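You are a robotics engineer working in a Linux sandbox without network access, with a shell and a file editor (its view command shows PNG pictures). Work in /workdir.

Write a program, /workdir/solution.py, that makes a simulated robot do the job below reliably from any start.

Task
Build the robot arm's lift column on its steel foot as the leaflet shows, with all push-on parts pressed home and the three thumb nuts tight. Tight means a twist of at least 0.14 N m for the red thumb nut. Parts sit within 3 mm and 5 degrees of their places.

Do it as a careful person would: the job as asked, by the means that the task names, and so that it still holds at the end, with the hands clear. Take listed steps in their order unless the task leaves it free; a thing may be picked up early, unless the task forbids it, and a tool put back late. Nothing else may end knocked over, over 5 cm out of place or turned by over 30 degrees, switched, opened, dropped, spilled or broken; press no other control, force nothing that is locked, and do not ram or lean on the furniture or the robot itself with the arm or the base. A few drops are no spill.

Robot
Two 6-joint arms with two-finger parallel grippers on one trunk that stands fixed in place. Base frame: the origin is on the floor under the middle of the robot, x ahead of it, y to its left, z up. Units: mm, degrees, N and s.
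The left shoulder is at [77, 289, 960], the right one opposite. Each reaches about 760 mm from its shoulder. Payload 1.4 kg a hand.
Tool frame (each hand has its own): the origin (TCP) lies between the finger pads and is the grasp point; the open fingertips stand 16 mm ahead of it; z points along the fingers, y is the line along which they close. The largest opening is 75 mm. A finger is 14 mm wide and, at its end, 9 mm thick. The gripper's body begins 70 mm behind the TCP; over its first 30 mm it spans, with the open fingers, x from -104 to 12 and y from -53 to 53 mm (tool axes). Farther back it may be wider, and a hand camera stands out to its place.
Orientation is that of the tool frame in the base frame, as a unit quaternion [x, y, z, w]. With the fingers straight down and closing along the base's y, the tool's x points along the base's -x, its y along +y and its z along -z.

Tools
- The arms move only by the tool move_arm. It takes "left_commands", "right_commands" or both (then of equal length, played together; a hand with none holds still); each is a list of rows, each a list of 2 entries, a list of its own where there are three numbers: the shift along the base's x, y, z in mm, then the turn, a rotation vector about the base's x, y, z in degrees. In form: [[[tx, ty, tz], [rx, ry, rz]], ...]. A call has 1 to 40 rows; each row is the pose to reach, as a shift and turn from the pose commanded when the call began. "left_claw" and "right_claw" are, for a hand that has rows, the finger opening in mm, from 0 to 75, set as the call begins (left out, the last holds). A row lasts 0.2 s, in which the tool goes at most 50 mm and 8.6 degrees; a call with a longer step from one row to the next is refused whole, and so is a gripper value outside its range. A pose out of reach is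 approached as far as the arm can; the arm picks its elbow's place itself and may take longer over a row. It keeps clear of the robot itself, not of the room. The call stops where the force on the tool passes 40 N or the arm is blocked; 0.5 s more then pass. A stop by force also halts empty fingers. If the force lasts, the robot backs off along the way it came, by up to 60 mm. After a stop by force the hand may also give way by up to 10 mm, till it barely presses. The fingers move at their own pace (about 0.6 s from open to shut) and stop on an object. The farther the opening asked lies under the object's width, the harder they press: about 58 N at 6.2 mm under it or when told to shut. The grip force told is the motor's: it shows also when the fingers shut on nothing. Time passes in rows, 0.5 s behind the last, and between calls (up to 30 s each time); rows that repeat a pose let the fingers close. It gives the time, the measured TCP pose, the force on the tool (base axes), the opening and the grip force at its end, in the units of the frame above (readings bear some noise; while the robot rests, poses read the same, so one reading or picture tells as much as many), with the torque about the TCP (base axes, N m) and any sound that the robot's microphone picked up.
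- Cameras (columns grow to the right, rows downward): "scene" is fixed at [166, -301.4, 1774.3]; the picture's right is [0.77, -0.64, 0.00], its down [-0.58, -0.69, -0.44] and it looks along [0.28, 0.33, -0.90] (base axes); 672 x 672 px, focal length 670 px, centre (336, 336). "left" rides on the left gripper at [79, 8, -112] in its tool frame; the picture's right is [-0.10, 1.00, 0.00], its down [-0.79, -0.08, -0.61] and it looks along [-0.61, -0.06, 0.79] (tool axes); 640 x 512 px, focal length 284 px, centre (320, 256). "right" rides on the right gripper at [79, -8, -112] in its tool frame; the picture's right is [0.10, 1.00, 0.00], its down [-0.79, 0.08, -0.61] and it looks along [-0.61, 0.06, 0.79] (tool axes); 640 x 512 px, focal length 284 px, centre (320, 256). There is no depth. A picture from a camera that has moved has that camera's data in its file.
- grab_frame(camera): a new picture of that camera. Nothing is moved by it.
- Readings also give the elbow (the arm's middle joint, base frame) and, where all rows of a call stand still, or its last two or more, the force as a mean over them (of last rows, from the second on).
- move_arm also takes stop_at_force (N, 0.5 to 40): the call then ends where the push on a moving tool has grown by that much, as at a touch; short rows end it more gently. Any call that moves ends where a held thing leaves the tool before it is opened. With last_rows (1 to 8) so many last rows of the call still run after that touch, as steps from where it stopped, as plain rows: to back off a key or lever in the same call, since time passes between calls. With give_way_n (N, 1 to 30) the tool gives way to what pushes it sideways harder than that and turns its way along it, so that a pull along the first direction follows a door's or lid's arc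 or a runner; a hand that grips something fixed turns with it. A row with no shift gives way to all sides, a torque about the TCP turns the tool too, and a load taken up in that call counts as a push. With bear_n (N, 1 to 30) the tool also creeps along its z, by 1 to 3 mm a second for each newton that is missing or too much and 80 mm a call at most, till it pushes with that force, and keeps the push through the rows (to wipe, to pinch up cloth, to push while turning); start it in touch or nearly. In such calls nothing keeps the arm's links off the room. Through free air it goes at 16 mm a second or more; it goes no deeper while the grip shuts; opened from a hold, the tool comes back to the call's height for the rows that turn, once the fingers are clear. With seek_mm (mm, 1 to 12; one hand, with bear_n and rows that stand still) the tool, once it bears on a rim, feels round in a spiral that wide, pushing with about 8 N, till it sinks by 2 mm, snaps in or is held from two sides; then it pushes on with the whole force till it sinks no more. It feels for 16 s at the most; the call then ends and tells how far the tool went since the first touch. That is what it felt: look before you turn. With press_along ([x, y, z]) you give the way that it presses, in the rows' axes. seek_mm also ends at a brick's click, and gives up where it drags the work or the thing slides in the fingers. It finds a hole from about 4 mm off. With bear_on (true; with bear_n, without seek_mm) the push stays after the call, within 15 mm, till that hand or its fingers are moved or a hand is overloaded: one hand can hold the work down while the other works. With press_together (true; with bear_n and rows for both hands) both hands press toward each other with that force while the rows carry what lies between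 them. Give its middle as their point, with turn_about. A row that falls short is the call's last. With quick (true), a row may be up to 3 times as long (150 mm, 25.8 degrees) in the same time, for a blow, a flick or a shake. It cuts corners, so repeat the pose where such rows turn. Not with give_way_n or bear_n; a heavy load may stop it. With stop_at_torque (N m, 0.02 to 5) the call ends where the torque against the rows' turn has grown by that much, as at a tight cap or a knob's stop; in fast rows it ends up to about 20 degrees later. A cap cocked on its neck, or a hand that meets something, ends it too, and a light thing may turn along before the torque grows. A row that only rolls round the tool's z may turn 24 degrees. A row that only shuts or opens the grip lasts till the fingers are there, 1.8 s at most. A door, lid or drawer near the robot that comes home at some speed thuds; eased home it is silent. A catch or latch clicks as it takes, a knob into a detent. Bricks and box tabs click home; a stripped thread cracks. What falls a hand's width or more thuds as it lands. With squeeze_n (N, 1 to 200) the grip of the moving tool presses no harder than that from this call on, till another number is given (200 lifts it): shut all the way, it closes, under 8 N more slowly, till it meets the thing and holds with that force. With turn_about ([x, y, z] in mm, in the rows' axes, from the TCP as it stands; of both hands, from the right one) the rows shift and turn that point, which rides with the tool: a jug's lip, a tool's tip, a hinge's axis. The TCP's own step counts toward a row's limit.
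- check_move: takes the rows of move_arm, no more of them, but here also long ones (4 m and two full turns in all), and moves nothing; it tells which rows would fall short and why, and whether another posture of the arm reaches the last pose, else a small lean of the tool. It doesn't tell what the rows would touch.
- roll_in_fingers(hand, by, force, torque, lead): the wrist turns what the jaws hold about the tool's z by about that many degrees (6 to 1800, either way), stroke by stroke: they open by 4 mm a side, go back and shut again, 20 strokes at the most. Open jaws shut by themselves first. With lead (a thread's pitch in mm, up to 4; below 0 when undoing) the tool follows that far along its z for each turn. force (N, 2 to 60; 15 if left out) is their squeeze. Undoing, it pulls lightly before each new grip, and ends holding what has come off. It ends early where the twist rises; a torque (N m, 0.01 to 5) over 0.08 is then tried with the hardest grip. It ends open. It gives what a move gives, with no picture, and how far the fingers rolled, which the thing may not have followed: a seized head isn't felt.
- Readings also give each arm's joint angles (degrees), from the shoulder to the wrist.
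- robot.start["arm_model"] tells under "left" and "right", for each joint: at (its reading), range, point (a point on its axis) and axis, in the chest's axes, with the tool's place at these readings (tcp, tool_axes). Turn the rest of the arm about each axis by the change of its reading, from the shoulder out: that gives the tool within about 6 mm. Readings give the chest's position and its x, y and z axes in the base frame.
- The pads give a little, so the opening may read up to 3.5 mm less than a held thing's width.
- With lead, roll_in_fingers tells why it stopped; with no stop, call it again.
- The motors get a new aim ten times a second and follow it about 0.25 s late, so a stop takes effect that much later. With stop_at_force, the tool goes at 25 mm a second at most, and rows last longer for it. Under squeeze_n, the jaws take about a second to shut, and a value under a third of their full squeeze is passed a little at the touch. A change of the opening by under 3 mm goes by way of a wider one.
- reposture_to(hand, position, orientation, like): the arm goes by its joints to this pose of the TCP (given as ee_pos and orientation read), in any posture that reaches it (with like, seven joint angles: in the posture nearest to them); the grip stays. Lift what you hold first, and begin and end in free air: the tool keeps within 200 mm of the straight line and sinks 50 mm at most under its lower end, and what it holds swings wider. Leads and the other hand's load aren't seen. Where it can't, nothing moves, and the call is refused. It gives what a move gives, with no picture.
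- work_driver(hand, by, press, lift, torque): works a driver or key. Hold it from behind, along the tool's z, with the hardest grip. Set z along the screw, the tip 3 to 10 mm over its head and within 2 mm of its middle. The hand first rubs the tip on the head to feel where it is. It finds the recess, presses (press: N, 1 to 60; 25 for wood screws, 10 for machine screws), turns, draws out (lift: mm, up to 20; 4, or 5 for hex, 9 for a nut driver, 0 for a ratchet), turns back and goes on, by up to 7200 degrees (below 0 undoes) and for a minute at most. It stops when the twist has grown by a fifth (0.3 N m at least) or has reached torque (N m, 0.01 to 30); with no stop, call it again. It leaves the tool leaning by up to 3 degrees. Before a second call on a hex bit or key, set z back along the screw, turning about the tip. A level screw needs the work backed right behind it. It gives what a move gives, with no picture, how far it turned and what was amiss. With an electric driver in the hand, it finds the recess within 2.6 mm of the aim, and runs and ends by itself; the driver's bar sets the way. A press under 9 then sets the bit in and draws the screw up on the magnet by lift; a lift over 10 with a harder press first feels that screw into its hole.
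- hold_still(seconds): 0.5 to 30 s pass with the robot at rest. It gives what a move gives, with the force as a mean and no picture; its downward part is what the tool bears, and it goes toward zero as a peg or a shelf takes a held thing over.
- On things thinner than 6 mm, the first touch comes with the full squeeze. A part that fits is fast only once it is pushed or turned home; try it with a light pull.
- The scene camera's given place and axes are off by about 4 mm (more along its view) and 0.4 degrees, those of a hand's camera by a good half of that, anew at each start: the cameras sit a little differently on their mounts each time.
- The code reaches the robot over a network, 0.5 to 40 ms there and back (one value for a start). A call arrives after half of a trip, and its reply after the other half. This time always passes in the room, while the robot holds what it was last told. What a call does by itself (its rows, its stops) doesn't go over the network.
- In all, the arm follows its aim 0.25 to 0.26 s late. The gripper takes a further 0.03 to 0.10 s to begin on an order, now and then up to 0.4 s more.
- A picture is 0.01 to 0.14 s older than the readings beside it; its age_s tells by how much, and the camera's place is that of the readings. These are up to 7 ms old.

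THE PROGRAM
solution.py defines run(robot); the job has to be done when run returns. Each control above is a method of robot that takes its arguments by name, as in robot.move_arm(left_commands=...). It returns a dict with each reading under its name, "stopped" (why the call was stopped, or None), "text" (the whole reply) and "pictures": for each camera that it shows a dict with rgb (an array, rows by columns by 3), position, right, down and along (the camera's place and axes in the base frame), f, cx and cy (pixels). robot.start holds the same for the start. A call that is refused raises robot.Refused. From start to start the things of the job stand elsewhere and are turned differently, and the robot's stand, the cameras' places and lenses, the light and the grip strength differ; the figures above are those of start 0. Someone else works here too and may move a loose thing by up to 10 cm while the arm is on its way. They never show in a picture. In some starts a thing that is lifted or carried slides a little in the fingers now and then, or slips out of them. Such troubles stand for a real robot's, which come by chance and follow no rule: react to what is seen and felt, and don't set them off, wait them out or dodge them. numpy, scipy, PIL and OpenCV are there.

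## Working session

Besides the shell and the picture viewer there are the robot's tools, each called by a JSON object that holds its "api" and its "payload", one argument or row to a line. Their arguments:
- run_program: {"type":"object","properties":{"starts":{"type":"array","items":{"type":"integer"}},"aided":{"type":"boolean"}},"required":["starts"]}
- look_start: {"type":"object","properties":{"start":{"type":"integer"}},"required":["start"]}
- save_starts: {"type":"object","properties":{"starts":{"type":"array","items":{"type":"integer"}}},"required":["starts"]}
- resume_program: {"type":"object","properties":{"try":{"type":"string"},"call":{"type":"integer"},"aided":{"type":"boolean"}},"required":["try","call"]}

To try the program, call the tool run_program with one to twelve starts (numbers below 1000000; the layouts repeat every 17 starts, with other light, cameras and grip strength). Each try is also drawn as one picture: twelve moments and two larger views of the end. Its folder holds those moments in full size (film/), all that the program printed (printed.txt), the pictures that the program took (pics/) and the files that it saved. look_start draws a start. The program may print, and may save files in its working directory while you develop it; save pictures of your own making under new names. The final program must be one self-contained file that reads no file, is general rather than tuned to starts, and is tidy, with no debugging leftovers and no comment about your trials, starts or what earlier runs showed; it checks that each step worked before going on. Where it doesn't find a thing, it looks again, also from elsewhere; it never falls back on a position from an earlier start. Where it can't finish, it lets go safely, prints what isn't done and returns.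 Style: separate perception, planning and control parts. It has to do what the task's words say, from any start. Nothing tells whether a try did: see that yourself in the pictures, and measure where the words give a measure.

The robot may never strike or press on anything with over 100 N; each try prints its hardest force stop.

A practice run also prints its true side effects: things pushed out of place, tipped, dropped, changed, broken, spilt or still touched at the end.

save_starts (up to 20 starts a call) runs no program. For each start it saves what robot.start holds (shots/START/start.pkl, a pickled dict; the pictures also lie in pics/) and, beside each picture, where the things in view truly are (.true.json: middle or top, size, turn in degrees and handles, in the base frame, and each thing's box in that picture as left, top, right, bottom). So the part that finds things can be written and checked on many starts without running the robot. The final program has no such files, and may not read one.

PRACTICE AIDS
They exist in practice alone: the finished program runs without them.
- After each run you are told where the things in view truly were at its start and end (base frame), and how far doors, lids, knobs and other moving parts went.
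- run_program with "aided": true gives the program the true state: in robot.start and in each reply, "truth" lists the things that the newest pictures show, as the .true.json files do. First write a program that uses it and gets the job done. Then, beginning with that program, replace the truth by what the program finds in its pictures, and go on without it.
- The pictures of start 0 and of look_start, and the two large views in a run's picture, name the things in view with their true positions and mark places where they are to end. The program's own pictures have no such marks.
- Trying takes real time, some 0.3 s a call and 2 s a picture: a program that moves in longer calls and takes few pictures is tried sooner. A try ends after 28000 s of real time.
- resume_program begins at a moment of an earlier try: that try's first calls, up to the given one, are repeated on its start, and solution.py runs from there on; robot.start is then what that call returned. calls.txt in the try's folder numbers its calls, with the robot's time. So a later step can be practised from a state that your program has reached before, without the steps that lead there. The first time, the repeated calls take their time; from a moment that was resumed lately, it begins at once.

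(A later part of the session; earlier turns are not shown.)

```bash
cd /workdir/src; cat 70_arm.py 75_hands.py 80_survey.py
```

```text
# ======================================================================================
# Control: the arms
# ======================================================================================

class Trouble(Exception):
    """A step didn't go as planned; it may be tried again."""


class Slipped(Trouble):
    """The held part has left the hand, above this place."""

    def __init__(self, place):
        super().__init__("it slipped out of the fingers")
        self.place = place


class Failure(Exception):
    """A step can't be done."""


@dataclass
class Load:
    """What a hand holds: the thing as it lay, the grip, and the thing's pose in the tool frame,
    as it was gripped and as it was last seen."""
    thing: Thing
    grip: Grip
    gripped: np.ndarray
    place: np.ndarray


class Arm:
    """One arm. The robot reads and takes poses as its motors have them; this class converts
    between those and true poses by the calibrated errors."""

    def __init__(self, robot, name):
        self.robot, self.name, self.side = robot, name, SIDES[name]
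        self.errors = np.zeros(len(ARM_ERROR_SPREAD))
        self.reply = robot.start
        self.aim = self.read_pose
        self.play = 0
        self.load = None
        self.sounds = ""
        picture = robot.start["pictures"][name]
        self.read_mounts = [inv(self.read_pose) @ camera_pose(picture)]
        self.seen_mount = fit_mount(picture, self.read_mounts[0], round(self.opening))[0]

    def reading(self, what):
        return np.array(self.reply[f"{self.name}_{what}"])

    @property
    def read_pose(self):
        return pose(self.reading("ee_pos"), Rotation.from_quat(self.reading("orientation")).as_matrix())

    @property
    def opening(self):
        return float(self.reading("grip_width"))

    @property
    def pose(self):
        return self.true_pose(inverse(self.side, self.read_pose)[0], self.play, self.errors)

    @property
    def posture(self):
        return inverse(self.side, self.pose)[0]

    @property
    def cargo(self):
        """Points all over what the hand holds, tool frame."""
        return None if self.load is None else apply(self.load.place, self.load.thing.kind.shape.surface)

    def mount(self, errors=None):
        return nudge(self.seen_mount, (self.errors if errors is None else errors)[..., 12:])

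    def base_error(self, errors):
        base = pose(shoulder(self.side))
        return nudge(base, errors[..., 6:12]) @ inv(base)

    def true_pose(self, motors, play, errors):
        links = motors + errors[..., :6] + sag(self.side, motors) - [BASE_PLAY * play, 0, 0, 0, 0, 0]
        return self.base_error(errors) @ forward(self.side, links)

    def motors_for(self, T):
        links, slack = inverse(self.side, inv(self.base_error(self.errors)) @ T)
        motors = links - self.errors[:6] - sag(self.side, links)
        return motors, np.minimum(slack + 5, inverse(self.side, forward(self.side, motors))[1])

    def solve(self, T):
        """The postures for true poses, as the planner sees them, and the slack left at each."""
        q, slack = inverse(self.side, T)
        return q, np.minimum(slack + 1.5, self.motors_for(T)[1])

    def take(self, reply):
        """Notes the reply to a call. Tells why the call was cut short, if it was."""
        self.reply = reply
        self.listen(reply)
        cut = reply["stopped"] or next((str(value) for key, value in reply.items() if "out of reach" in key), None)
        if cut:
            self.aim = self.read_pose
        if self.load and ("left the tool" in str(cut) or not self.grips(self.load.grip.width, 6)):
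            place, self.load = (self.pose @ self.load.place)[:3, 3], None
            tell(self, f"SLIP at {place.round()} {cut}")  #dev
            raise Slipped(place)
        return cut

    def listen(self, reply):
        self.sounds += str(reply.get("heard") or "")

    @property
    def clicked(self):
        return "snap" in self.sounds or "click" in self.sounds

    def grips(self, width, within=3.5):
        """Whether the shut jaws have something of about this width between them."""
        return abs(self.opening + 1 - width) < within and self.opening > 1.5

    def send(self, aims, claw=None, **options):
        """Runs through poses as the motors have them."""
        if claw is not None:
            options[f"{self.name}_claw"] = float(np.clip(claw, 0, OPEN))
        while len(aims):
            turns = turn_vector(aims[:40, :3, :3] @ self.aim[:3, :3].T)
            n = max(1, np.argmax(np.r_[np.linalg.norm(turns, axis=1), 180] > 165))
            rows = np.stack([aims[:n, :3, 3] - self.aim[:3, 3], turns[:n]], 1)
            try:
                reply = self.robot.move_arm(**{f"{self.name}_commands": rows.round(3).tolist()}, **options)
            except self.robot.Refused as refusal:
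                raise Trouble(f"a move was refused: {refusal}") from refusal
            self.aim, aims = aims[n - 1], aims[n:]
            cut = self.take(reply)
            if cut:
                return cut
        return None

    def run(self, poses, pace=35.0, **options):
        """Follows true poses at up to pace mm a row, easing in and out."""
        motors = self.motors_for(poses)[0]
        held = inverse(self.side, self.read_pose)[0][0] - BASE_PLAY * self.play
        for row in motors:
            if abs(row[0] - held) > 0.1:
                self.play, held = np.sign(row[0] - held), row[0]
            row[0] += BASE_PLAY * self.play
        return self.drive(motors, pace, **options)

    def drive(self, motors, pace, **options):
        """Follows angles of the motors."""
        motors = np.vstack([inverse(self.side, self.aim)[0], motors.clip(*JOINT_RANGE.T)])
        poses = forward(self.side, motors)
        shifts = np.linalg.norm(np.diff(poses[:, :3, 3], axis=0), axis=1)
        turns = np.linalg.norm(turn_vector(poses[1:, :3, :3] @ np.swapaxes(poses[:-1, :3, :3], 1, 2)), axis=1)
        rows = np.r_[0, np.cumsum(np.maximum(shifts, 5 * turns) / pace + 1e-6)]
        n = int(rows[-1]) + 1
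        marks = (np.arange(1, n + 1) if n < 3 else np.r_[np.arange(0.5, n), n]) / n * rows[-1]
        return self.send(forward(self.side, np.stack([np.interp(marks, rows, q) for q in motors.T], 1)), **options)

    def trim(self):
        """In free air, moves the noted aim toward the reading, so that the next move makes up for the sag."""
        lag = gap(self.aim, self.read_pose)
        self.aim = nudge(self.aim, lag * np.interp(np.linalg.norm(lag[:3]), (1, 4), (0.5, 1)))

    def slide(self, T, pace=12.0, **options):
        """Goes straight through free air to the true pose T."""
        cut = self.run(line(self.pose, T), pace, **options)
        self.trim()
        return cut

    def settle(self, T, within=1.0):
        """Goes to T, and makes up for what the soft joints fell short of it."""
        for _ in range(3):
            self.slide(T, 6)
            error = gap(self.pose, T)
            if np.linalg.norm(error[:3]) < within and np.linalg.norm(error[3:]) < 0.7:
                break

    def bear(self, T, force, **options):
        """From a touch at T, pushes straight down with so many newtons."""
        motors = self.motors_for(T)[0] + [BASE_PLAY * self.play, 0, 0, 0, 0, 0]
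        return self.drive(motors + overdrive(self.side, motors, (0, 0, -force)), 8, **options)

    def take_hold(self, load):
        """Shuts the jaws; tells whether the load is between them."""
        self.send(self.aim[None], 0, squeeze_n=200)
        tell(self, "shut")  #dev
        self.load = load if self.grips(load.grip.width) else None
        return self.load is not None

    def let_go(self, opening):
        self.load = None
        self.send(self.aim[None], opening)
        self.trim()

    def look(self):
        reply = self.robot.grab_frame(camera=self.name)
        self.listen(reply)
        picture = reply["pictures"][self.name]
        view = View(picture, camera_pose(picture))
        view.arm, view.opening, view.play, view.read_camera = self, round(self.opening), self.play, view.camera
        if len(self.read_mounts) < 8:
            self.read_mounts.append(inv(self.read_pose) @ view.camera)
        return self.place_view(view)

    def place_view(self, view):
        """Sets a view's pose by the present calibration."""
        first = self.read_mounts[0]
        read_mount = nudge(first, np.mean([gap(first, other) for other in self.read_mounts], 0))
        view.joints = inverse(self.side, view.read_camera @ inv(read_mount))[0]
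        view.set_tool(self.true_pose(view.joints, view.play, self.errors))
        return view
class Hands:
    """Both arms at the bench: moves that keep clear of what is on it, and of each other."""

    def __init__(self, arms, bench):
        self.arms, self.bench, self.ways_in = arms, bench, {}

    def partner(self, arm):
        return self.arms[arm is self.arms[0]]

    def terrain(self, arm, sweep=()):
        """What an arm has to keep clear of, with its partner as it stands and at the tool poses of sweep."""
        other = self.partner(arm)
        hand = hand_points(other.side, round(other.opening))[::3]
        hand = hand if other.load is None else np.vstack([hand, other.cargo])
        postures = inverse(other.side, np.array([other.pose, *sweep]))[0]
        return self.bench.terrain(points=arm_points(other.side, postures, hand).reshape(-1, 3))

    def route(self, arm, T, opening):
        """The postures out of where the hand is, through free air, and in to T, each with a pace; or None."""
        terrain, widest = self.terrain(arm), max(arm.opening, opening)
        if arm_room(terrain, arm.side, arm.solve(T)[0], opening, at_work=True)[0] < 0:
            return None
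        out = way_out(terrain, arm, arm.pose, arm.opening, widest, arm.cargo)
        if arm in self.ways_in and arm_room(terrain, arm.side, out[-1], widest, arm.cargo)[0] < 0:
            out = np.vstack([joint_line(arm.posture, self.ways_in[arm][-1]), self.ways_in[arm][::-1]])
        back = way_out(terrain, arm, T, opening, widest, arm.cargo)[::-1]
        between = find_path(terrain, arm, out[-1], back[0], widest, arm.cargo)
        return None if between is None else [(out, 18), (between, 30 if arm.load else 38), (back, 16)]

    def travel(self, arm, T, opening=None, first=True):
        """Takes the tool to T, and sets the opening on the way. If need be, the partner makes way."""
        opening = None if opening is None or abs(opening - arm.opening) < 1 else opening
        legs = self.route(arm, T, opening or arm.opening)
        if legs is None and first:
            self.park(self.partner(arm), first=False)
            legs = self.route(arm, T, opening or arm.opening)
        if legs is None:
            raise Trouble("there is no free way")
        self.ways_in[arm] = legs[2][0]
        for part, claw in [(legs, None)] if opening is None else [(legs[:1], None), (legs[1:2], opening), (legs[2:], None)]:
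            postures = np.vstack([leg for leg, _ in part])
            if len(postures) > 1 or claw is not None:
                pace = np.concatenate([np.full(len(leg), pace) for leg, pace in part])
                cut = arm.run(forward(arm.side, postures), pace, claw=claw)
                arm.trim()
                if cut: tell(arm, "CUT")  #dev
                if cut and np.linalg.norm(gap(arm.pose, forward(arm.side, postures[-1]))[:3]) > 15:
                    raise Trouble(f"the {arm.name} arm was stopped: {cut}")

    def park(self, arm, first=True):
        T = tool_at((270, 470 * arm.side, 1020), 39 * arm.side, 10)
        if np.linalg.norm(arm.pose[:3, 3] - T[:3, 3]) > 30:
            self.travel(arm, T, None if arm.load else OPEN, first)

    def observe(self, arm, kind, part, sweep=()):
        """Brings the other arm to where it best sees a part, clear of the sweep; returns that arm, or None."""
        other = self.partner(arm)
        blockers = self.bench.blockers() + [(hand_shape(round(arm.opening), arm.side), arm.pose, 1.0)]
        T = vantage(self.terrain(other, sweep), other, kind, part, blockers, (arm.pose @ arm.mount())[:3, 3])
        with suppress(Trouble):
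            if T is not None:
                self.travel(other, T, OPEN, first=False)
                return other
        self.park(other, first=False)
        return None
# ======================================================================================
# Control: looking round
# ======================================================================================

OVERVIEW = [(400, 60), (330, 290), (600, 260), (600, 40), (330, -70)]
FOOT_VIEWS = [(45, 45, 280, 12, -15), (20, 25, 260, 12, 10), (-20, 25, 260, 5, -10), (-45, 45, 280, 12, 15), (80, 55, 290, 0, 0)]


class Scout:
    """Finds out where things are, and keeps the arms calibrated by them."""

    def __init__(self, hands):
        self.hands, self.bench, self.views = hands, hands.bench, []

    def look_from(self, arm, T):
        self.hands.park(self.hands.partner(arm))
        self.hands.travel(arm, T, OPEN)
        return arm.look()

    def look_at(self, target, swing=0, nearest=190, arms=None):
        """A view of target by the nearer arm that can give one, or None."""
        for arm in arms or sorted(self.hands.arms, key=lambda arm: -arm.side * target[1]):
            T = overlook(self.bench.terrain(), arm, np.array(target), nearest, swing)
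            if T is not None:
                with suppress(Trouble):
                    return self.look_from(arm, T)
        return None

    def note(self, view, angle=3, reach=9, without=None):
        """Takes the sightings of the foot and of the known things from a view, and calibrates anew."""
        bench = self.bench
        result = match_foot(view, bench.foot, angle, bench.built)
        if result.quality > 0.5 and result.edges > 250:
            sight(view, bench.stand, result.pose)
        for thing in bench.loose:
            others = bench.blockers(thing)
            if thing is not without and view.coarseness(thing.pose) < 1.6 and showing([view], thing.kind, thing.pose, others):
                result = locate(view, thing.kind, thing.pose, reach, 4, others)
                if result.quality > 0.62:
                    sight(view, thing, result.pose)
        self.views.append(view)

    def calibrate(self):
        calibrate(self.hands.arms, self.views)

    def find_foot(self):
        """Takes an overview from high up, and looks on till two views agree on where the foot stands."""
        views, spotted = [], []
        for swing in (0, 35, -35):
            fresh = [self.look_at((x, y * arm.side, TABLE), swing, arms=[arm]) for arm in self.hands.arms for x, y in OVERVIEW]
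            views += filter(None, fresh)
            mat = find_mat(views)
            for T in (T for T in (spot_foot(view, mat) for view in filter(None, fresh)) if T is not None):
                log("spotted", T[:2, 3], yaw_of(T))  #dev
                if any(np.linalg.norm(gap(T, other) * [1, 1, 0, 0, 0, 3]) < 70 for other in spotted):
                    self.bench.stand, self.bench.built = Thing(STAND, T), alone(FOOT)
                    return views
                spotted.append(T)
        raise Trouble("the foot can't be found")

    def survey(self):
        bench = self.bench
        overview = self.find_foot()
        for view in overview:
            self.note(view, 8)
        self.calibrate()
        self.map_surroundings(overview)
        wanted = {kind: len(kind.seats) for kind in ORDER}
        doubtful = self.adopt(detect(overview, wanted, bench.bodies(), bench.mat), SURE)
        self.keep_clear(doubtful, wanted)
        views = list(overview)
        for arm in self.hands.arms[::-1]:
            terrain, bearing = bench.terrain(), bearing_from(arm, bench.foot[:3, 3])
            for swing, *more in FOOT_VIEWS:
                T = viewpoint(arm, bench.foot[:3, 3] + [0, 0, 90], bearing + swing, *more)
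                q, slack = arm.solve(T)
                if slack > 4 and arm_room(terrain, arm.side, q, OPEN)[0] > ROOMY:
                    with suppress(Trouble):
                        views.append(self.look_from(arm, T))
                        self.note(views[-1], 4, 14)
            self.calibrate()
        self.map_surroundings(overview)
        self.gather(wanted, views, doubtful)
        bench.fixtures += [(CUP, raised(thing.pose, -SPINDLE.rest)) for thing in bench.loose if thing.kind is SPINDLE]

    def follow_foot(self):
        """Makes sure where the foot stands, for work on the column may shift it."""
        bench, steps = self.bench, []
        for look in [arm.look for arm in self.hands.arms] + [lambda: self.look_at(bench.foot[:3, 3])]:
            view = look()
            result = view and refit_foot(view, bench)
            if result: log("foot", result.quality, result.edges, gap(bench.foot, result.pose), truth_foot(view.arm.robot))  #dev
            if result and result.quality > 0.45 and result.edges > 250:
                steps.append(gap(bench.foot, result.pose) * [1, 1, 0, 0, 0, 1])
                if np.linalg.norm(steps[-1] * [1, 1, 0, 0, 0, 2]) < 3.5:
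                    return
            if len(steps) == 2:
                break
        if steps:
            bench.stand = Thing(STAND, nudge(bench.foot, np.mean(steps, 0)))
            log("FOOT MOVED", np.mean(steps, 0))  #dev

    def map_surroundings(self, views):
        self.bench.mat = find_mat(views)
        leaflet, self.beyond = find_surroundings(views, self.bench.mat)
        self.bench.fixtures, self.bench.unseen = [leaflet], [self.beyond]

    def missing(self, wanted):
        counts = {kind: count - sum(thing.kind is kind for thing in self.bench.loose) for kind, count in wanted.items()}
        return {kind: count for kind, count in counts.items() if count > 0}

    def adopt(self, things, least):
        """Takes the things of at least this quality as known, and returns the others."""
        for thing in (thing for thing in things if thing.quality >= least):
            self.bench.loose.append(thing)
            for view, T in thing.seen:
                sight(view, thing, T)
        self.calibrate()
        return [thing for thing in things if thing.quality < least]

    def keep_clear(self, doubtful, wanted):
        """Makes the arms keep clear of whatever may be one of the things that aren't known yet."""
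        missing, table = self.missing(wanted), pose((0, 0, TABLE))
        self.bench.unseen = [self.beyond] + [(thing.kind.shape, thing.pose) for thing in doubtful]
        self.bench.unseen += [(LOW_THINGS, table)] * bool(missing)
        if SPINDLE in missing and not any(thing.kind is SPINDLE for thing in doubtful):
            self.bench.unseen.append((LOW_THINGS, raised(table, 90)))

    def gather(self, wanted, views, doubtful=(), hints=()):
        """Looks on, from near and from several sides, till so many loose things of each kind are known."""
        bench = self.bench
        for attempt, (swing, least) in enumerate(((0, 0.72), (45, 0.62), (-45, 0.55), (0, 0.5))):
            missing = self.missing(wanted)
            if not missing:
                break
            self.keep_clear(doubtful, wanted)
            targets = [*hints, *(thing.pose for thing in doubtful)]
            allowed = open_ground(bench.bodies() + [(thing.kind.shape, thing.pose) for thing in doubtful], bench.mat)
            for kind, count in missing.items():
                if views and sum(thing.kind is kind and thing.quality > 0.58 for thing in doubtful) < count:
                    targets += colour_peaks(views, kind, count + 1, allowed)
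            if attempt > bool(hints):
                targets += bench.blind_spots(views, 1.5 if attempt == 1 + bool(hints) else 1.0)
            fresh = []
            for T in sorted(targets, key=lambda T: T[1, 3]):
                if not any(view.coarseness(T) < 0.95 for view in showing(fresh, BUSH, T, bench.blockers())):
                    fresh += filter(None, [self.look_at(T[:3, 3], swing)])
            for view in fresh:
                self.note(view, 3, 12)
            self.calibrate()
            views += fresh
            doubtful = self.adopt(detect(views, missing, bench.bodies(), bench.mat), min(least, 0.58) if hints else least)
        self.bench.unseen = [self.beyond]
        for view in views:
            view.fade()
```

```bash
cd /workdir/src; cat 85_insertion.py 88_fitter.py 90_job.py
```

```text
# ======================================================================================
# Control: putting a held part on
# ======================================================================================

# Where a part that has met a rim is tried next, in mm from where the pictures put it. It is looked
# at anew before each round.
DITHER = [[(0, 0), (0, 0.9), (0.8, -0.5), (-0.8, -0.5)], [(0, 0), (0, -1.3), (1.1, 0.7), (-1.1, 0.7)],
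          [(1.9, 0), (0, 1.9), (-1.9, 0), (0, -1.9), (1.4, 1.4), (-1.4, -1.4), (1.4, -1.4), (-1.4, 1.4)]]
SEATED = 2.2


class Insertion:
    """Slides the part that a hand holds on to its seat, while the other hand's camera watches.
    Heights are those of the part above its seat; tool is the tool's pose for the seat itself."""

    # Forces, each with the heights between which it is used.
    PRESSES = ((10, 0, 6), (18, 0, 3.2))

    def __init__(self, hands, plan):
        self.hands, self.bench, self.plan = hands, hands.bench, plan
        self.arm, self.load, self.goal = plan.arm, plan.arm.load, plan.goal
        self.kind, self.watcher = self.load.thing.kind, None
        self.tool = self.goal @ inv(self.load.place)

    @property
    def height(self):
        return self.arm.pose[2, 3] - self.tool[2, 3]

    def sweep(self):
        """The further poses that the tool will take."""
        return ()

    def run(self):
        arm, kind, level = self.arm, self.kind, self.kind.entry
        self.hands.travel(arm, raised(self.tool, level + HOVER))
        self.watcher = self.hands.observe(arm, kind, raised(self.goal, level + 4), self.sweep())
        for _ in range(3):
            arm.sounds, slip = "", None
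            try:
                self.work_on([gate for gate in kind.gates if self.plan.drop + 4 < gate <= level])
            except Slipped as slipped:
                slip = slipped
            except Trouble:
                if self.withdraw():
                    raise
            felt_home = not slip and self.is_home(self.height)
            self.release()
            height, sureness = self.inspect()
            if sureness < LIKELY and not felt_home:
                self.hands.observe(self.hands.partner(arm), kind, self.goal)
                height, sureness = self.inspect()
                if sureness < LIKELY:
                    raise slip or Slipped(self.goal[:3, 3])
            log("seen at", height, sureness, arm.sounds, "truth", truth_of(self.bench, arm.robot, kind, self.goal))  #dev
            if sureness < LIKELY or self.is_home(height, sureness):
                return
            if not self.regrip(height):
                if felt_home:
                    return
                raise Failure("it has stuck where the hand can't take it")
            level = height + 3
        raise Failure("it won't go home")

    def views(self, height, hands=None):
        """A view from each hand, placed by the column's own edges."""
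        views, part = [hand.look() for hand in hands or (self.arm, self.watcher) if hand], raised(self.goal, height)
        before, quality = [view.tool for view in views], []  #dev
        for view in views:
            view.blockers += [(hand_shape(views[0].opening, self.arm.side), views[0].tool, 0.6)] * (view.arm is self.watcher)
            held = part if self.arm.load is None else views[0].tool @ self.load.place
            anchor(view, self.bench, part[:3, 3], [(self.kind.shape, held, 1.5)])
            quality.append(anchor.quality)  #dev
        log("anchor", quality, *[(view.tool - T)[:3, 3] for view, T in zip(views, before)], end="")  #dev
        return views

    def sense(self, height):
        """Where the held part is seen, which is about so high."""
        views, load = self.views(height), self.load
        held, slid = fit_held(views, self.bench, self.kind, load.gripped, load.grip.swivel)
        keep("sense", views, [(self.kind.name, held.pose)])  #dev
        if held.quality > 0.25:
            load.place = inv(views[0].tool) @ held.pose
            load.gripped = load.place if slid else load.gripped
        return views[0].tool @ load.place

    def align(self, height):
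        """Brings the part right over its seat, at this height."""
        arm, terrain = self.arm, self.bench.terrain()
        for attempt in range(4):
            seen = self.sense(height)
            goal = self.goal if self.kind.symmetry else self.goal @ hinge(2, yaw_of(inv(self.goal) @ seen))
            off, self.tool = gap(raised(goal, height), seen), goal @ inv(seen) @ arm.pose
            log("off", off, "truth", truth_of(self.bench, arm.robot, self.kind, self.goal))  #dev
            q, slack = arm.solve(raised(goal @ inv(self.load.place), np.linspace(self.plan.drop + 2, height, 4)))
            if slack.min() < -1 or arm_room(terrain, arm.side, q, arm.opening, at_work=True).min() < 0:
                raise Trouble("it lies badly in the hand")
            if np.linalg.norm(off[:2]) < 1.5 and abs(off[2]) < 3 and np.linalg.norm(off[3:]) < 1.2:
                break
            arm.settle(raised(self.tool, height))

    def shift(self, *heights, limit=14):
        """Goes straight up or down through these heights, till it meets something."""
        heights = [self.height, *heights]
        way = np.concatenate([np.linspace(a, b, int(abs(a - b) / 8) + 2)[1:] for a, b in zip(heights, heights[1:])])
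        self.arm.run(raised(self.tool, way), 4.5, stop_at_force=limit)
        log(f"{heights[-1]:.0f}:{self.height:.1f}", (self.arm.pose - self.tool)[:2, 3], self.arm.reading("contact_force")[2], self.arm.sounds, end=";")  #dev

    def work_on(self, gates):
        for gate in gates:
            if gate != gates[0]:
                self.shift(gate + 5)
                if self.height > gate + 10:
                    return
            self.pass_gate(gate, look=gate == gates[0] or bool(self.kind.symmetry))
        self.finish()

    def pass_gate(self, gate, look):
        """Works the part past a rim: where it meets that, it is lifted and tried beside."""
        for offsets in DITHER:
            if look:
                self.align(gate + 4)
            centre, look = self.tool, True
            for offset in offsets:
                self.tool = pose((*offset, 0)) @ centre
                if self.passes(gate):
                    return
                self.arm.run(raised(self.tool, np.array([self.height + 4, gate + 8])), 6, stop_at_force=14)
        raise Trouble("it doesn't find its way in")

    def passes(self, gate):
        self.shift(gate + 3, max(gate - 6, self.plan.drop))
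        return self.height < gate - 3

    def finish(self):
        self.shift(self.plan.drop or -1.5)
        if not self.plan.drop and self.height < 6:
            self.press()

    def press(self):
        """Presses harder and harder, till the part is home or is found to rest on a rim."""
        for force, lowest, highest in self.PRESSES:
            if self.arm.clicked or not lowest < self.height < highest:
                break
            self.arm.bear(self.tool, force)
            tell(self.arm, f"bear {force} at {self.height:.1f}", self.tool)  #dev
        self.arm.bear(raised(self.tool, max(self.height, 0)), 0)

    def is_home(self, height, sureness=LIKELY):
        return height < SEATED

    def withdraw(self):
        """Lifts the part clear of the column; tells whether it came."""
        self.shift(self.kind.entry + HOVER)
        self.arm.trim()
        return self.height > self.kind.entry + 3

    def release(self):
        above = min(self.height + 25, self.kind.entry + HOVER)
        self.arm.let_go(self.load.grip.width + RELEASE_SPARE)
        self.arm.slide(raised(self.tool, above))

    def inspect(self):
        views = self.views(0)
        keep("done", views, [(self.kind.name, self.goal)])  #dev
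        return height_on_column(views, self.bench, self.kind, self.goal)

    def regrip(self, height):
        """Takes hold again of a part that is seen to have stuck on its way down; tells whether it has it."""
        if np.linalg.norm(gap(self.arm.pose, raised(self.tool, self.height))) > 10:
            self.hands.travel(self.arm, raised(self.tool, self.kind.entry + HOVER), self.load.grip.width + RELEASE_SPARE)
        self.shift(max(height, self.plan.drop), limit=10)
        if abs(self.height - height) < 6 and self.arm.take_hold(self.load):
            return True
        Insertion.release(self)
        return False


class PushOn(Insertion):
    """A part that has to be pressed till it clicks."""

    PRESSES = ((6, -20, 20), (11, -20, 2.6), (17, -20, -0.5))

    def passes(self, gate):
        if super().passes(gate) or gate < 8:
            self.press()
        return self.arm.clicked

    def finish(self):
        if not self.arm.clicked:
            self.press()

    def is_home(self, height, sureness=LIKELY):
        return height < SEATED + 2 if self.arm.clicked else height < 1 and sureness > 0.68


class LayIn(Insertion):
    """A ring on the spindle, which the fingers can't follow into its pocket. It is let go just above
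    that, and pressed flat with their tips."""

    def release(self):
        arm, top = self.arm, self.kind.height - self.load.grip.point[2]
        arm.let_go(self.load.grip.width + RELEASE_SPARE)
        if self.height < top + 4:
            arm.slide(raised(self.tool, top + 7))
            arm.let_go(13)
            arm.slide(raised(self.tool, top + 2), 4)
            arm.bear(raised(self.tool, top), 10)
            tell(arm, f"tap at {self.height - top:.1f}", self.tool)  #dev
            arm.bear(raised(self.tool, top + 3), 0)
        super().release()


class ScrewOn(Insertion):
    """A nut, which the hand turns down stroke by stroke."""

    TWIST, SPARE = 0.17, 15
    angle = strokes = misses = 0

    def turned(self, angles):
        """The tool's poses once it has gone round the nut by these angles."""
        axis = pose((self.tool @ self.load.place)[:3, 3])
        return axis @ hinge(2, angles) @ inv(axis) @ self.tool

    def sweep(self):
        return self.turned(-np.arange(0, self.plan.stroke + 1, 12))

    def swing(self, angle, height, wait=0, step=14, **options):
        """Takes the hand round the nut to an angle, after waiting for so many rows. Tells why it stopped short."""
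        n = int(abs(angle - self.angle) / step) + 1
        poses = raised(self.turned(np.r_[np.full(wait + 1, self.angle), np.linspace(self.angle, angle, n + 1)[1:]]), height)
        cut = self.arm.send(forward(self.arm.side, self.arm.motors_for(poses)[0]), quick=step > 8, **options)
        self.angle = angle + wrap(yaw_of(self.arm.pose @ inv(poses[-1]))) * bool(cut)
        log(f"swing {self.angle:.0f} z {height:.1f}", (self.arm.pose - raised(self.turned(self.angle), height))[:3, 3], self.arm.reading("contact_force"), str(self.arm.reading("wrist_torque")[2]), self.arm.opening, str(cut or "")[30:50], self.arm.sounds)  #dev
        return cut

    def passes(self, gate):
        """Turns the nut on the stud's end, and tries by a light pull whether the thread has taken."""
        self.shift(gate + 3, THREAD_LENGTH - 2.5)
        self.swing(-self.plan.stroke, THREAD_LENGTH - 2.5, step=8)
        self.swing(self.angle, THREAD_LENGTH + 4.5, 1, 8)
        seen, sureness = self.inspect()
        log("pull", self.height, seen, sureness, truth_foot(self.arm.robot))  #dev
        if (seen if sureness > LIKELY else self.height - 0.8) < THREAD_LENGTH + 2.3:
            return True
        self.swing(0, THREAD_LENGTH + 6)
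        return False

    def centre(self, height):
        """With the jaws open round the nut, sees how far the hand is off and makes up for that."""
        should = raised(self.goal @ self.plan.hold, height)
        off = (self.views(height - 2, [self.arm])[0].tool - should)[:3, 3]
        log("centre", off, truth_foot(self.arm.robot))  #dev
        self.tool = pose(-off.clip(-6, 6)) @ self.tool

    def stroke(self, height, **options):
        """Goes back with open jaws and turns the nut on. Tells whether its twist has stopped the hand."""
        self.swing(0, height + 2, 1, claw=self.load.grip.width + self.SPARE)
        if self.strokes % 9 == 0 or self.misses:
            self.centre(height + 2)
        cut = self.swing(-self.plan.stroke, height, claw=0, **options)
        self.strokes += 1
        self.misses = 0 if self.arm.grips(self.load.grip.width) else self.misses + 1
        if self.misses > 2:
            raise Slipped(self.goal[:3, 3])
        return "torque" in str(cut) and not self.misses

    def finish(self):
        """Runs the nut down with a light grip, then turns it till the twist stops the hand at once."""
        lead, stops = self.plan.stroke / 360 * THREAD_PITCH, 0
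        self.swing(self.angle, THREAD_LENGTH - 1, step=8)
        self.tool = pose((self.tool @ self.load.place - self.goal)[:3, 3]) @ self.goal @ self.plan.hold
        self.arm.load, self.load.place = None, inv(self.plan.hold)
        try:
            for height in np.arange(THREAD_LENGTH - 2 * lead, 0, -lead):
                self.stroke(height, wait=3, squeeze_n=18)
            for _ in range(int(4 / lead)):
                stopped = self.stroke(0, wait=5, step=6, squeeze_n=34, stop_at_torque=self.TWIST)
                if stopped and stops and self.angle > -45:
                    return
                stops += stopped
        finally:
            self.tool, self.angle = self.turned(self.angle), 0
        if not stops:
            self.release()
            raise Failure("it doesn't get tight")


JOINTS = {"slides": Insertion, "clicks": PushOn, "lies": LayIn, "screws": ScrewOn}
# ======================================================================================
# Control: fetching parts
# ======================================================================================

class Fitter:
    """Takes parts from the table and brings them to the column."""

    def __init__(self, hands, scout):
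        self.hands, self.scout, self.bench = hands, scout, hands.bench
        self.last_seen = []

    def lose(self, thing, reason):
        self.bench.loose.remove(thing)
        self.last_seen.append(thing.pose)
        raise Trouble(reason)

    def look_closely(self, arm, thing, part, reach):
        """The fit of a thing that is expected at the pose part. What the platform hides is taken on trust."""
        view = arm.look()
        if PLATFORM.hides(view.camera[:3, 3], apply(part, thing.kind.shape.points)).mean() > 0.6:
            return Fit(part, LIKELY, 0, None)
        found = relocate(view, thing.kind, part, reach, self.bench.blockers(thing))
        log("pick fit", found.quality, gap(part, found.pose)); keep("pick", [view], [(thing.kind.name, found.pose)])  #dev
        return found

    def pick(self, plan, thing):
        arm, bench = plan.arm, self.bench
        self.hands.park(self.hands.partner(arm))
        expected = thing.pose @ hinge(2, plan.pick_turn)
        planned = reach_for(expected, plan.hold)
        self.hands.travel(arm, raised(planned, LIFT), pick_opening(plan.grip))
        found = self.look_closely(arm, thing, expected, 7.5)
        if found.quality < 0.4:
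            self.lose(thing, "it isn't where it was")
        lying = Thing(thing.kind, raised(found.pose, expected[2, 3] - found.pose[2, 3]), relays=thing.relays)
        T = reach_for(found.pose, plan.hold)
        if np.linalg.norm(gap(planned, T)) > 6:
            q, slack = arm.solve(raised(T, np.array([0, 15, LIFT])))
            if slack.min() < 0 or arm_room(bench.terrain(thing), arm.side, q, arm.opening, at_work=True).min() < 0:
                bench.loose[bench.loose.index(thing)] = lying
                raise Trouble("it has been moved")
        if arm.run(raised(T, np.array([LIFT * 0.7, 4])), 10, stop_at_force=12) and arm.pose[2, 3] > T[2, 3] + 7:
            tell(arm, "TOUCH", T)  #dev
            arm.slide(raised(T, LIFT))
            self.lose(thing, "something is in the way")
        arm.trim()
        closer = self.look_closely(arm, thing, found.pose, 3)
        part = closer.pose if closer.quality > max(0.5, found.quality - 0.15) else found.pose
        T = reach_for(part, plan.hold)
        arm.slide(T, 4)
        place = squared_up(inv(arm.pose) @ part, inv(plan.hold), plan.grip.point)
        log("hold", gap(inv(plan.hold), place))  #dev
        if not arm.take_hold(Load(lying, plan.grip, place, place)):
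            arm.let_go(pick_opening(plan.grip))
            arm.slide(raised(T, LIFT))
            self.lose(thing, "the fingers have missed it")
        bench.loose.remove(thing)
        arm.slide(raised(T, LIFT))

    def set_down(self, arm, spot):
        """Puts the held part on the table."""
        load, T = arm.load, spot @ inv(arm.load.place)
        self.hands.travel(arm, raised(T, LIFT))
        arm.slide(raised(T, 6))
        arm.run(line(arm.pose, raised(T, -3)), 2.5, stop_at_force=8)
        tell(arm, "set down", T)  #dev
        part = arm.pose @ load.place
        self.bench.loose.append(Thing(load.thing.kind, upright(part, spot[2, 3]), relays=load.thing.relays + 1))
        arm.let_go(pick_opening(load.grip))
        arm.slide(raised(T, LIFT))

    def put_back(self):
        for arm in self.hands.arms:
            if arm.load:
                self.hands.park(self.hands.partner(arm))
                spot = plan_return(self.bench, arm)
                if spot is None:
                    raise Trouble("there is no place to put it down")
                self.set_down(arm, spot)

    def stock(self, kind, count):
        """The loose parts of a kind; if fewer than count are known, the others are looked for."""
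        self.scout.gather({kind: count}, [], hints=self.last_seen)
        self.last_seen = []
        things = [thing for thing in self.bench.loose if thing.kind is kind]
        if not things:
            raise Failure("it can't be found")
        return things

    def put_on(self, plan, kind):
        try:
            JOINTS[kind.joint](self.hands, plan).run()
            self.bench.built.append((kind.shape, inv(self.bench.foot) @ plan.goal))
        finally:
            self.scout.follow_foot()

    def fit_part(self, kind, seat):
        bench, failed, reason = self.bench, [], None
        for _ in range(10):
            plan = None
            try:
                self.put_back()
                things = self.stock(kind, len(kind.seats) - kind.seats.index(seat))
                plan, thing, direct = plan_transfer(bench, self.hands.arms, things, bench.foot @ pose(seat), failed)
                if not thing:
                    raise Failure("it is out of reach")
                log("plan", direct, plan.arm.name, "merit", plan.merit, "tilt", plan.tilt, "grip", plan.grip.point, plan.grip.width, "drop", plan.drop, "stroke", plan.stroke, "heading", wrap(yaw_of(plan.goal @ plan.hold) - 180), "t", plan.arm.robot.clock)  #dev
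                self.pick(plan, thing)
                if direct:
                    return self.put_on(plan, kind)
                self.set_down(plan.arm, plan.goal)
            except Trouble as trouble:
                log("TROUBLE", repr(trouble), where(trouble))  #dev
                reason = trouble
                if isinstance(trouble, Slipped):
                    self.last_seen.append(hinge(2, 0, (*trouble.place[:2], TABLE)))
                elif plan and not self.last_seen:
                    failed.append(plan)
        raise Failure(f"it failed time and again: {reason}")
# ======================================================================================
# The job
# ======================================================================================

def run(robot):
    hands = Hands([Arm(robot, name) for name in SIDES], Bench())
    scout = Scout(hands)
    fitter, steps = Fitter(hands, scout), [(kind, seat) for kind in ORDER for seat in kind.seats]
    try:
        scout.survey()
        while steps:
            fitter.fit_part(*steps[0])
            steps.pop(0)
    except (Trouble, Failure) as reason:
        print(f"Stopped at the {steps[0][0].name}: {reason}.")
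    with suppress(Trouble):
        fitter.put_back()
    for arm in hands.arms:
        with suppress(Trouble):
            hands.park(arm)
    print("Not fitted: " + ", ".join(kind.name for kind, _ in steps) + "." if steps else "The lift column is built.")
```

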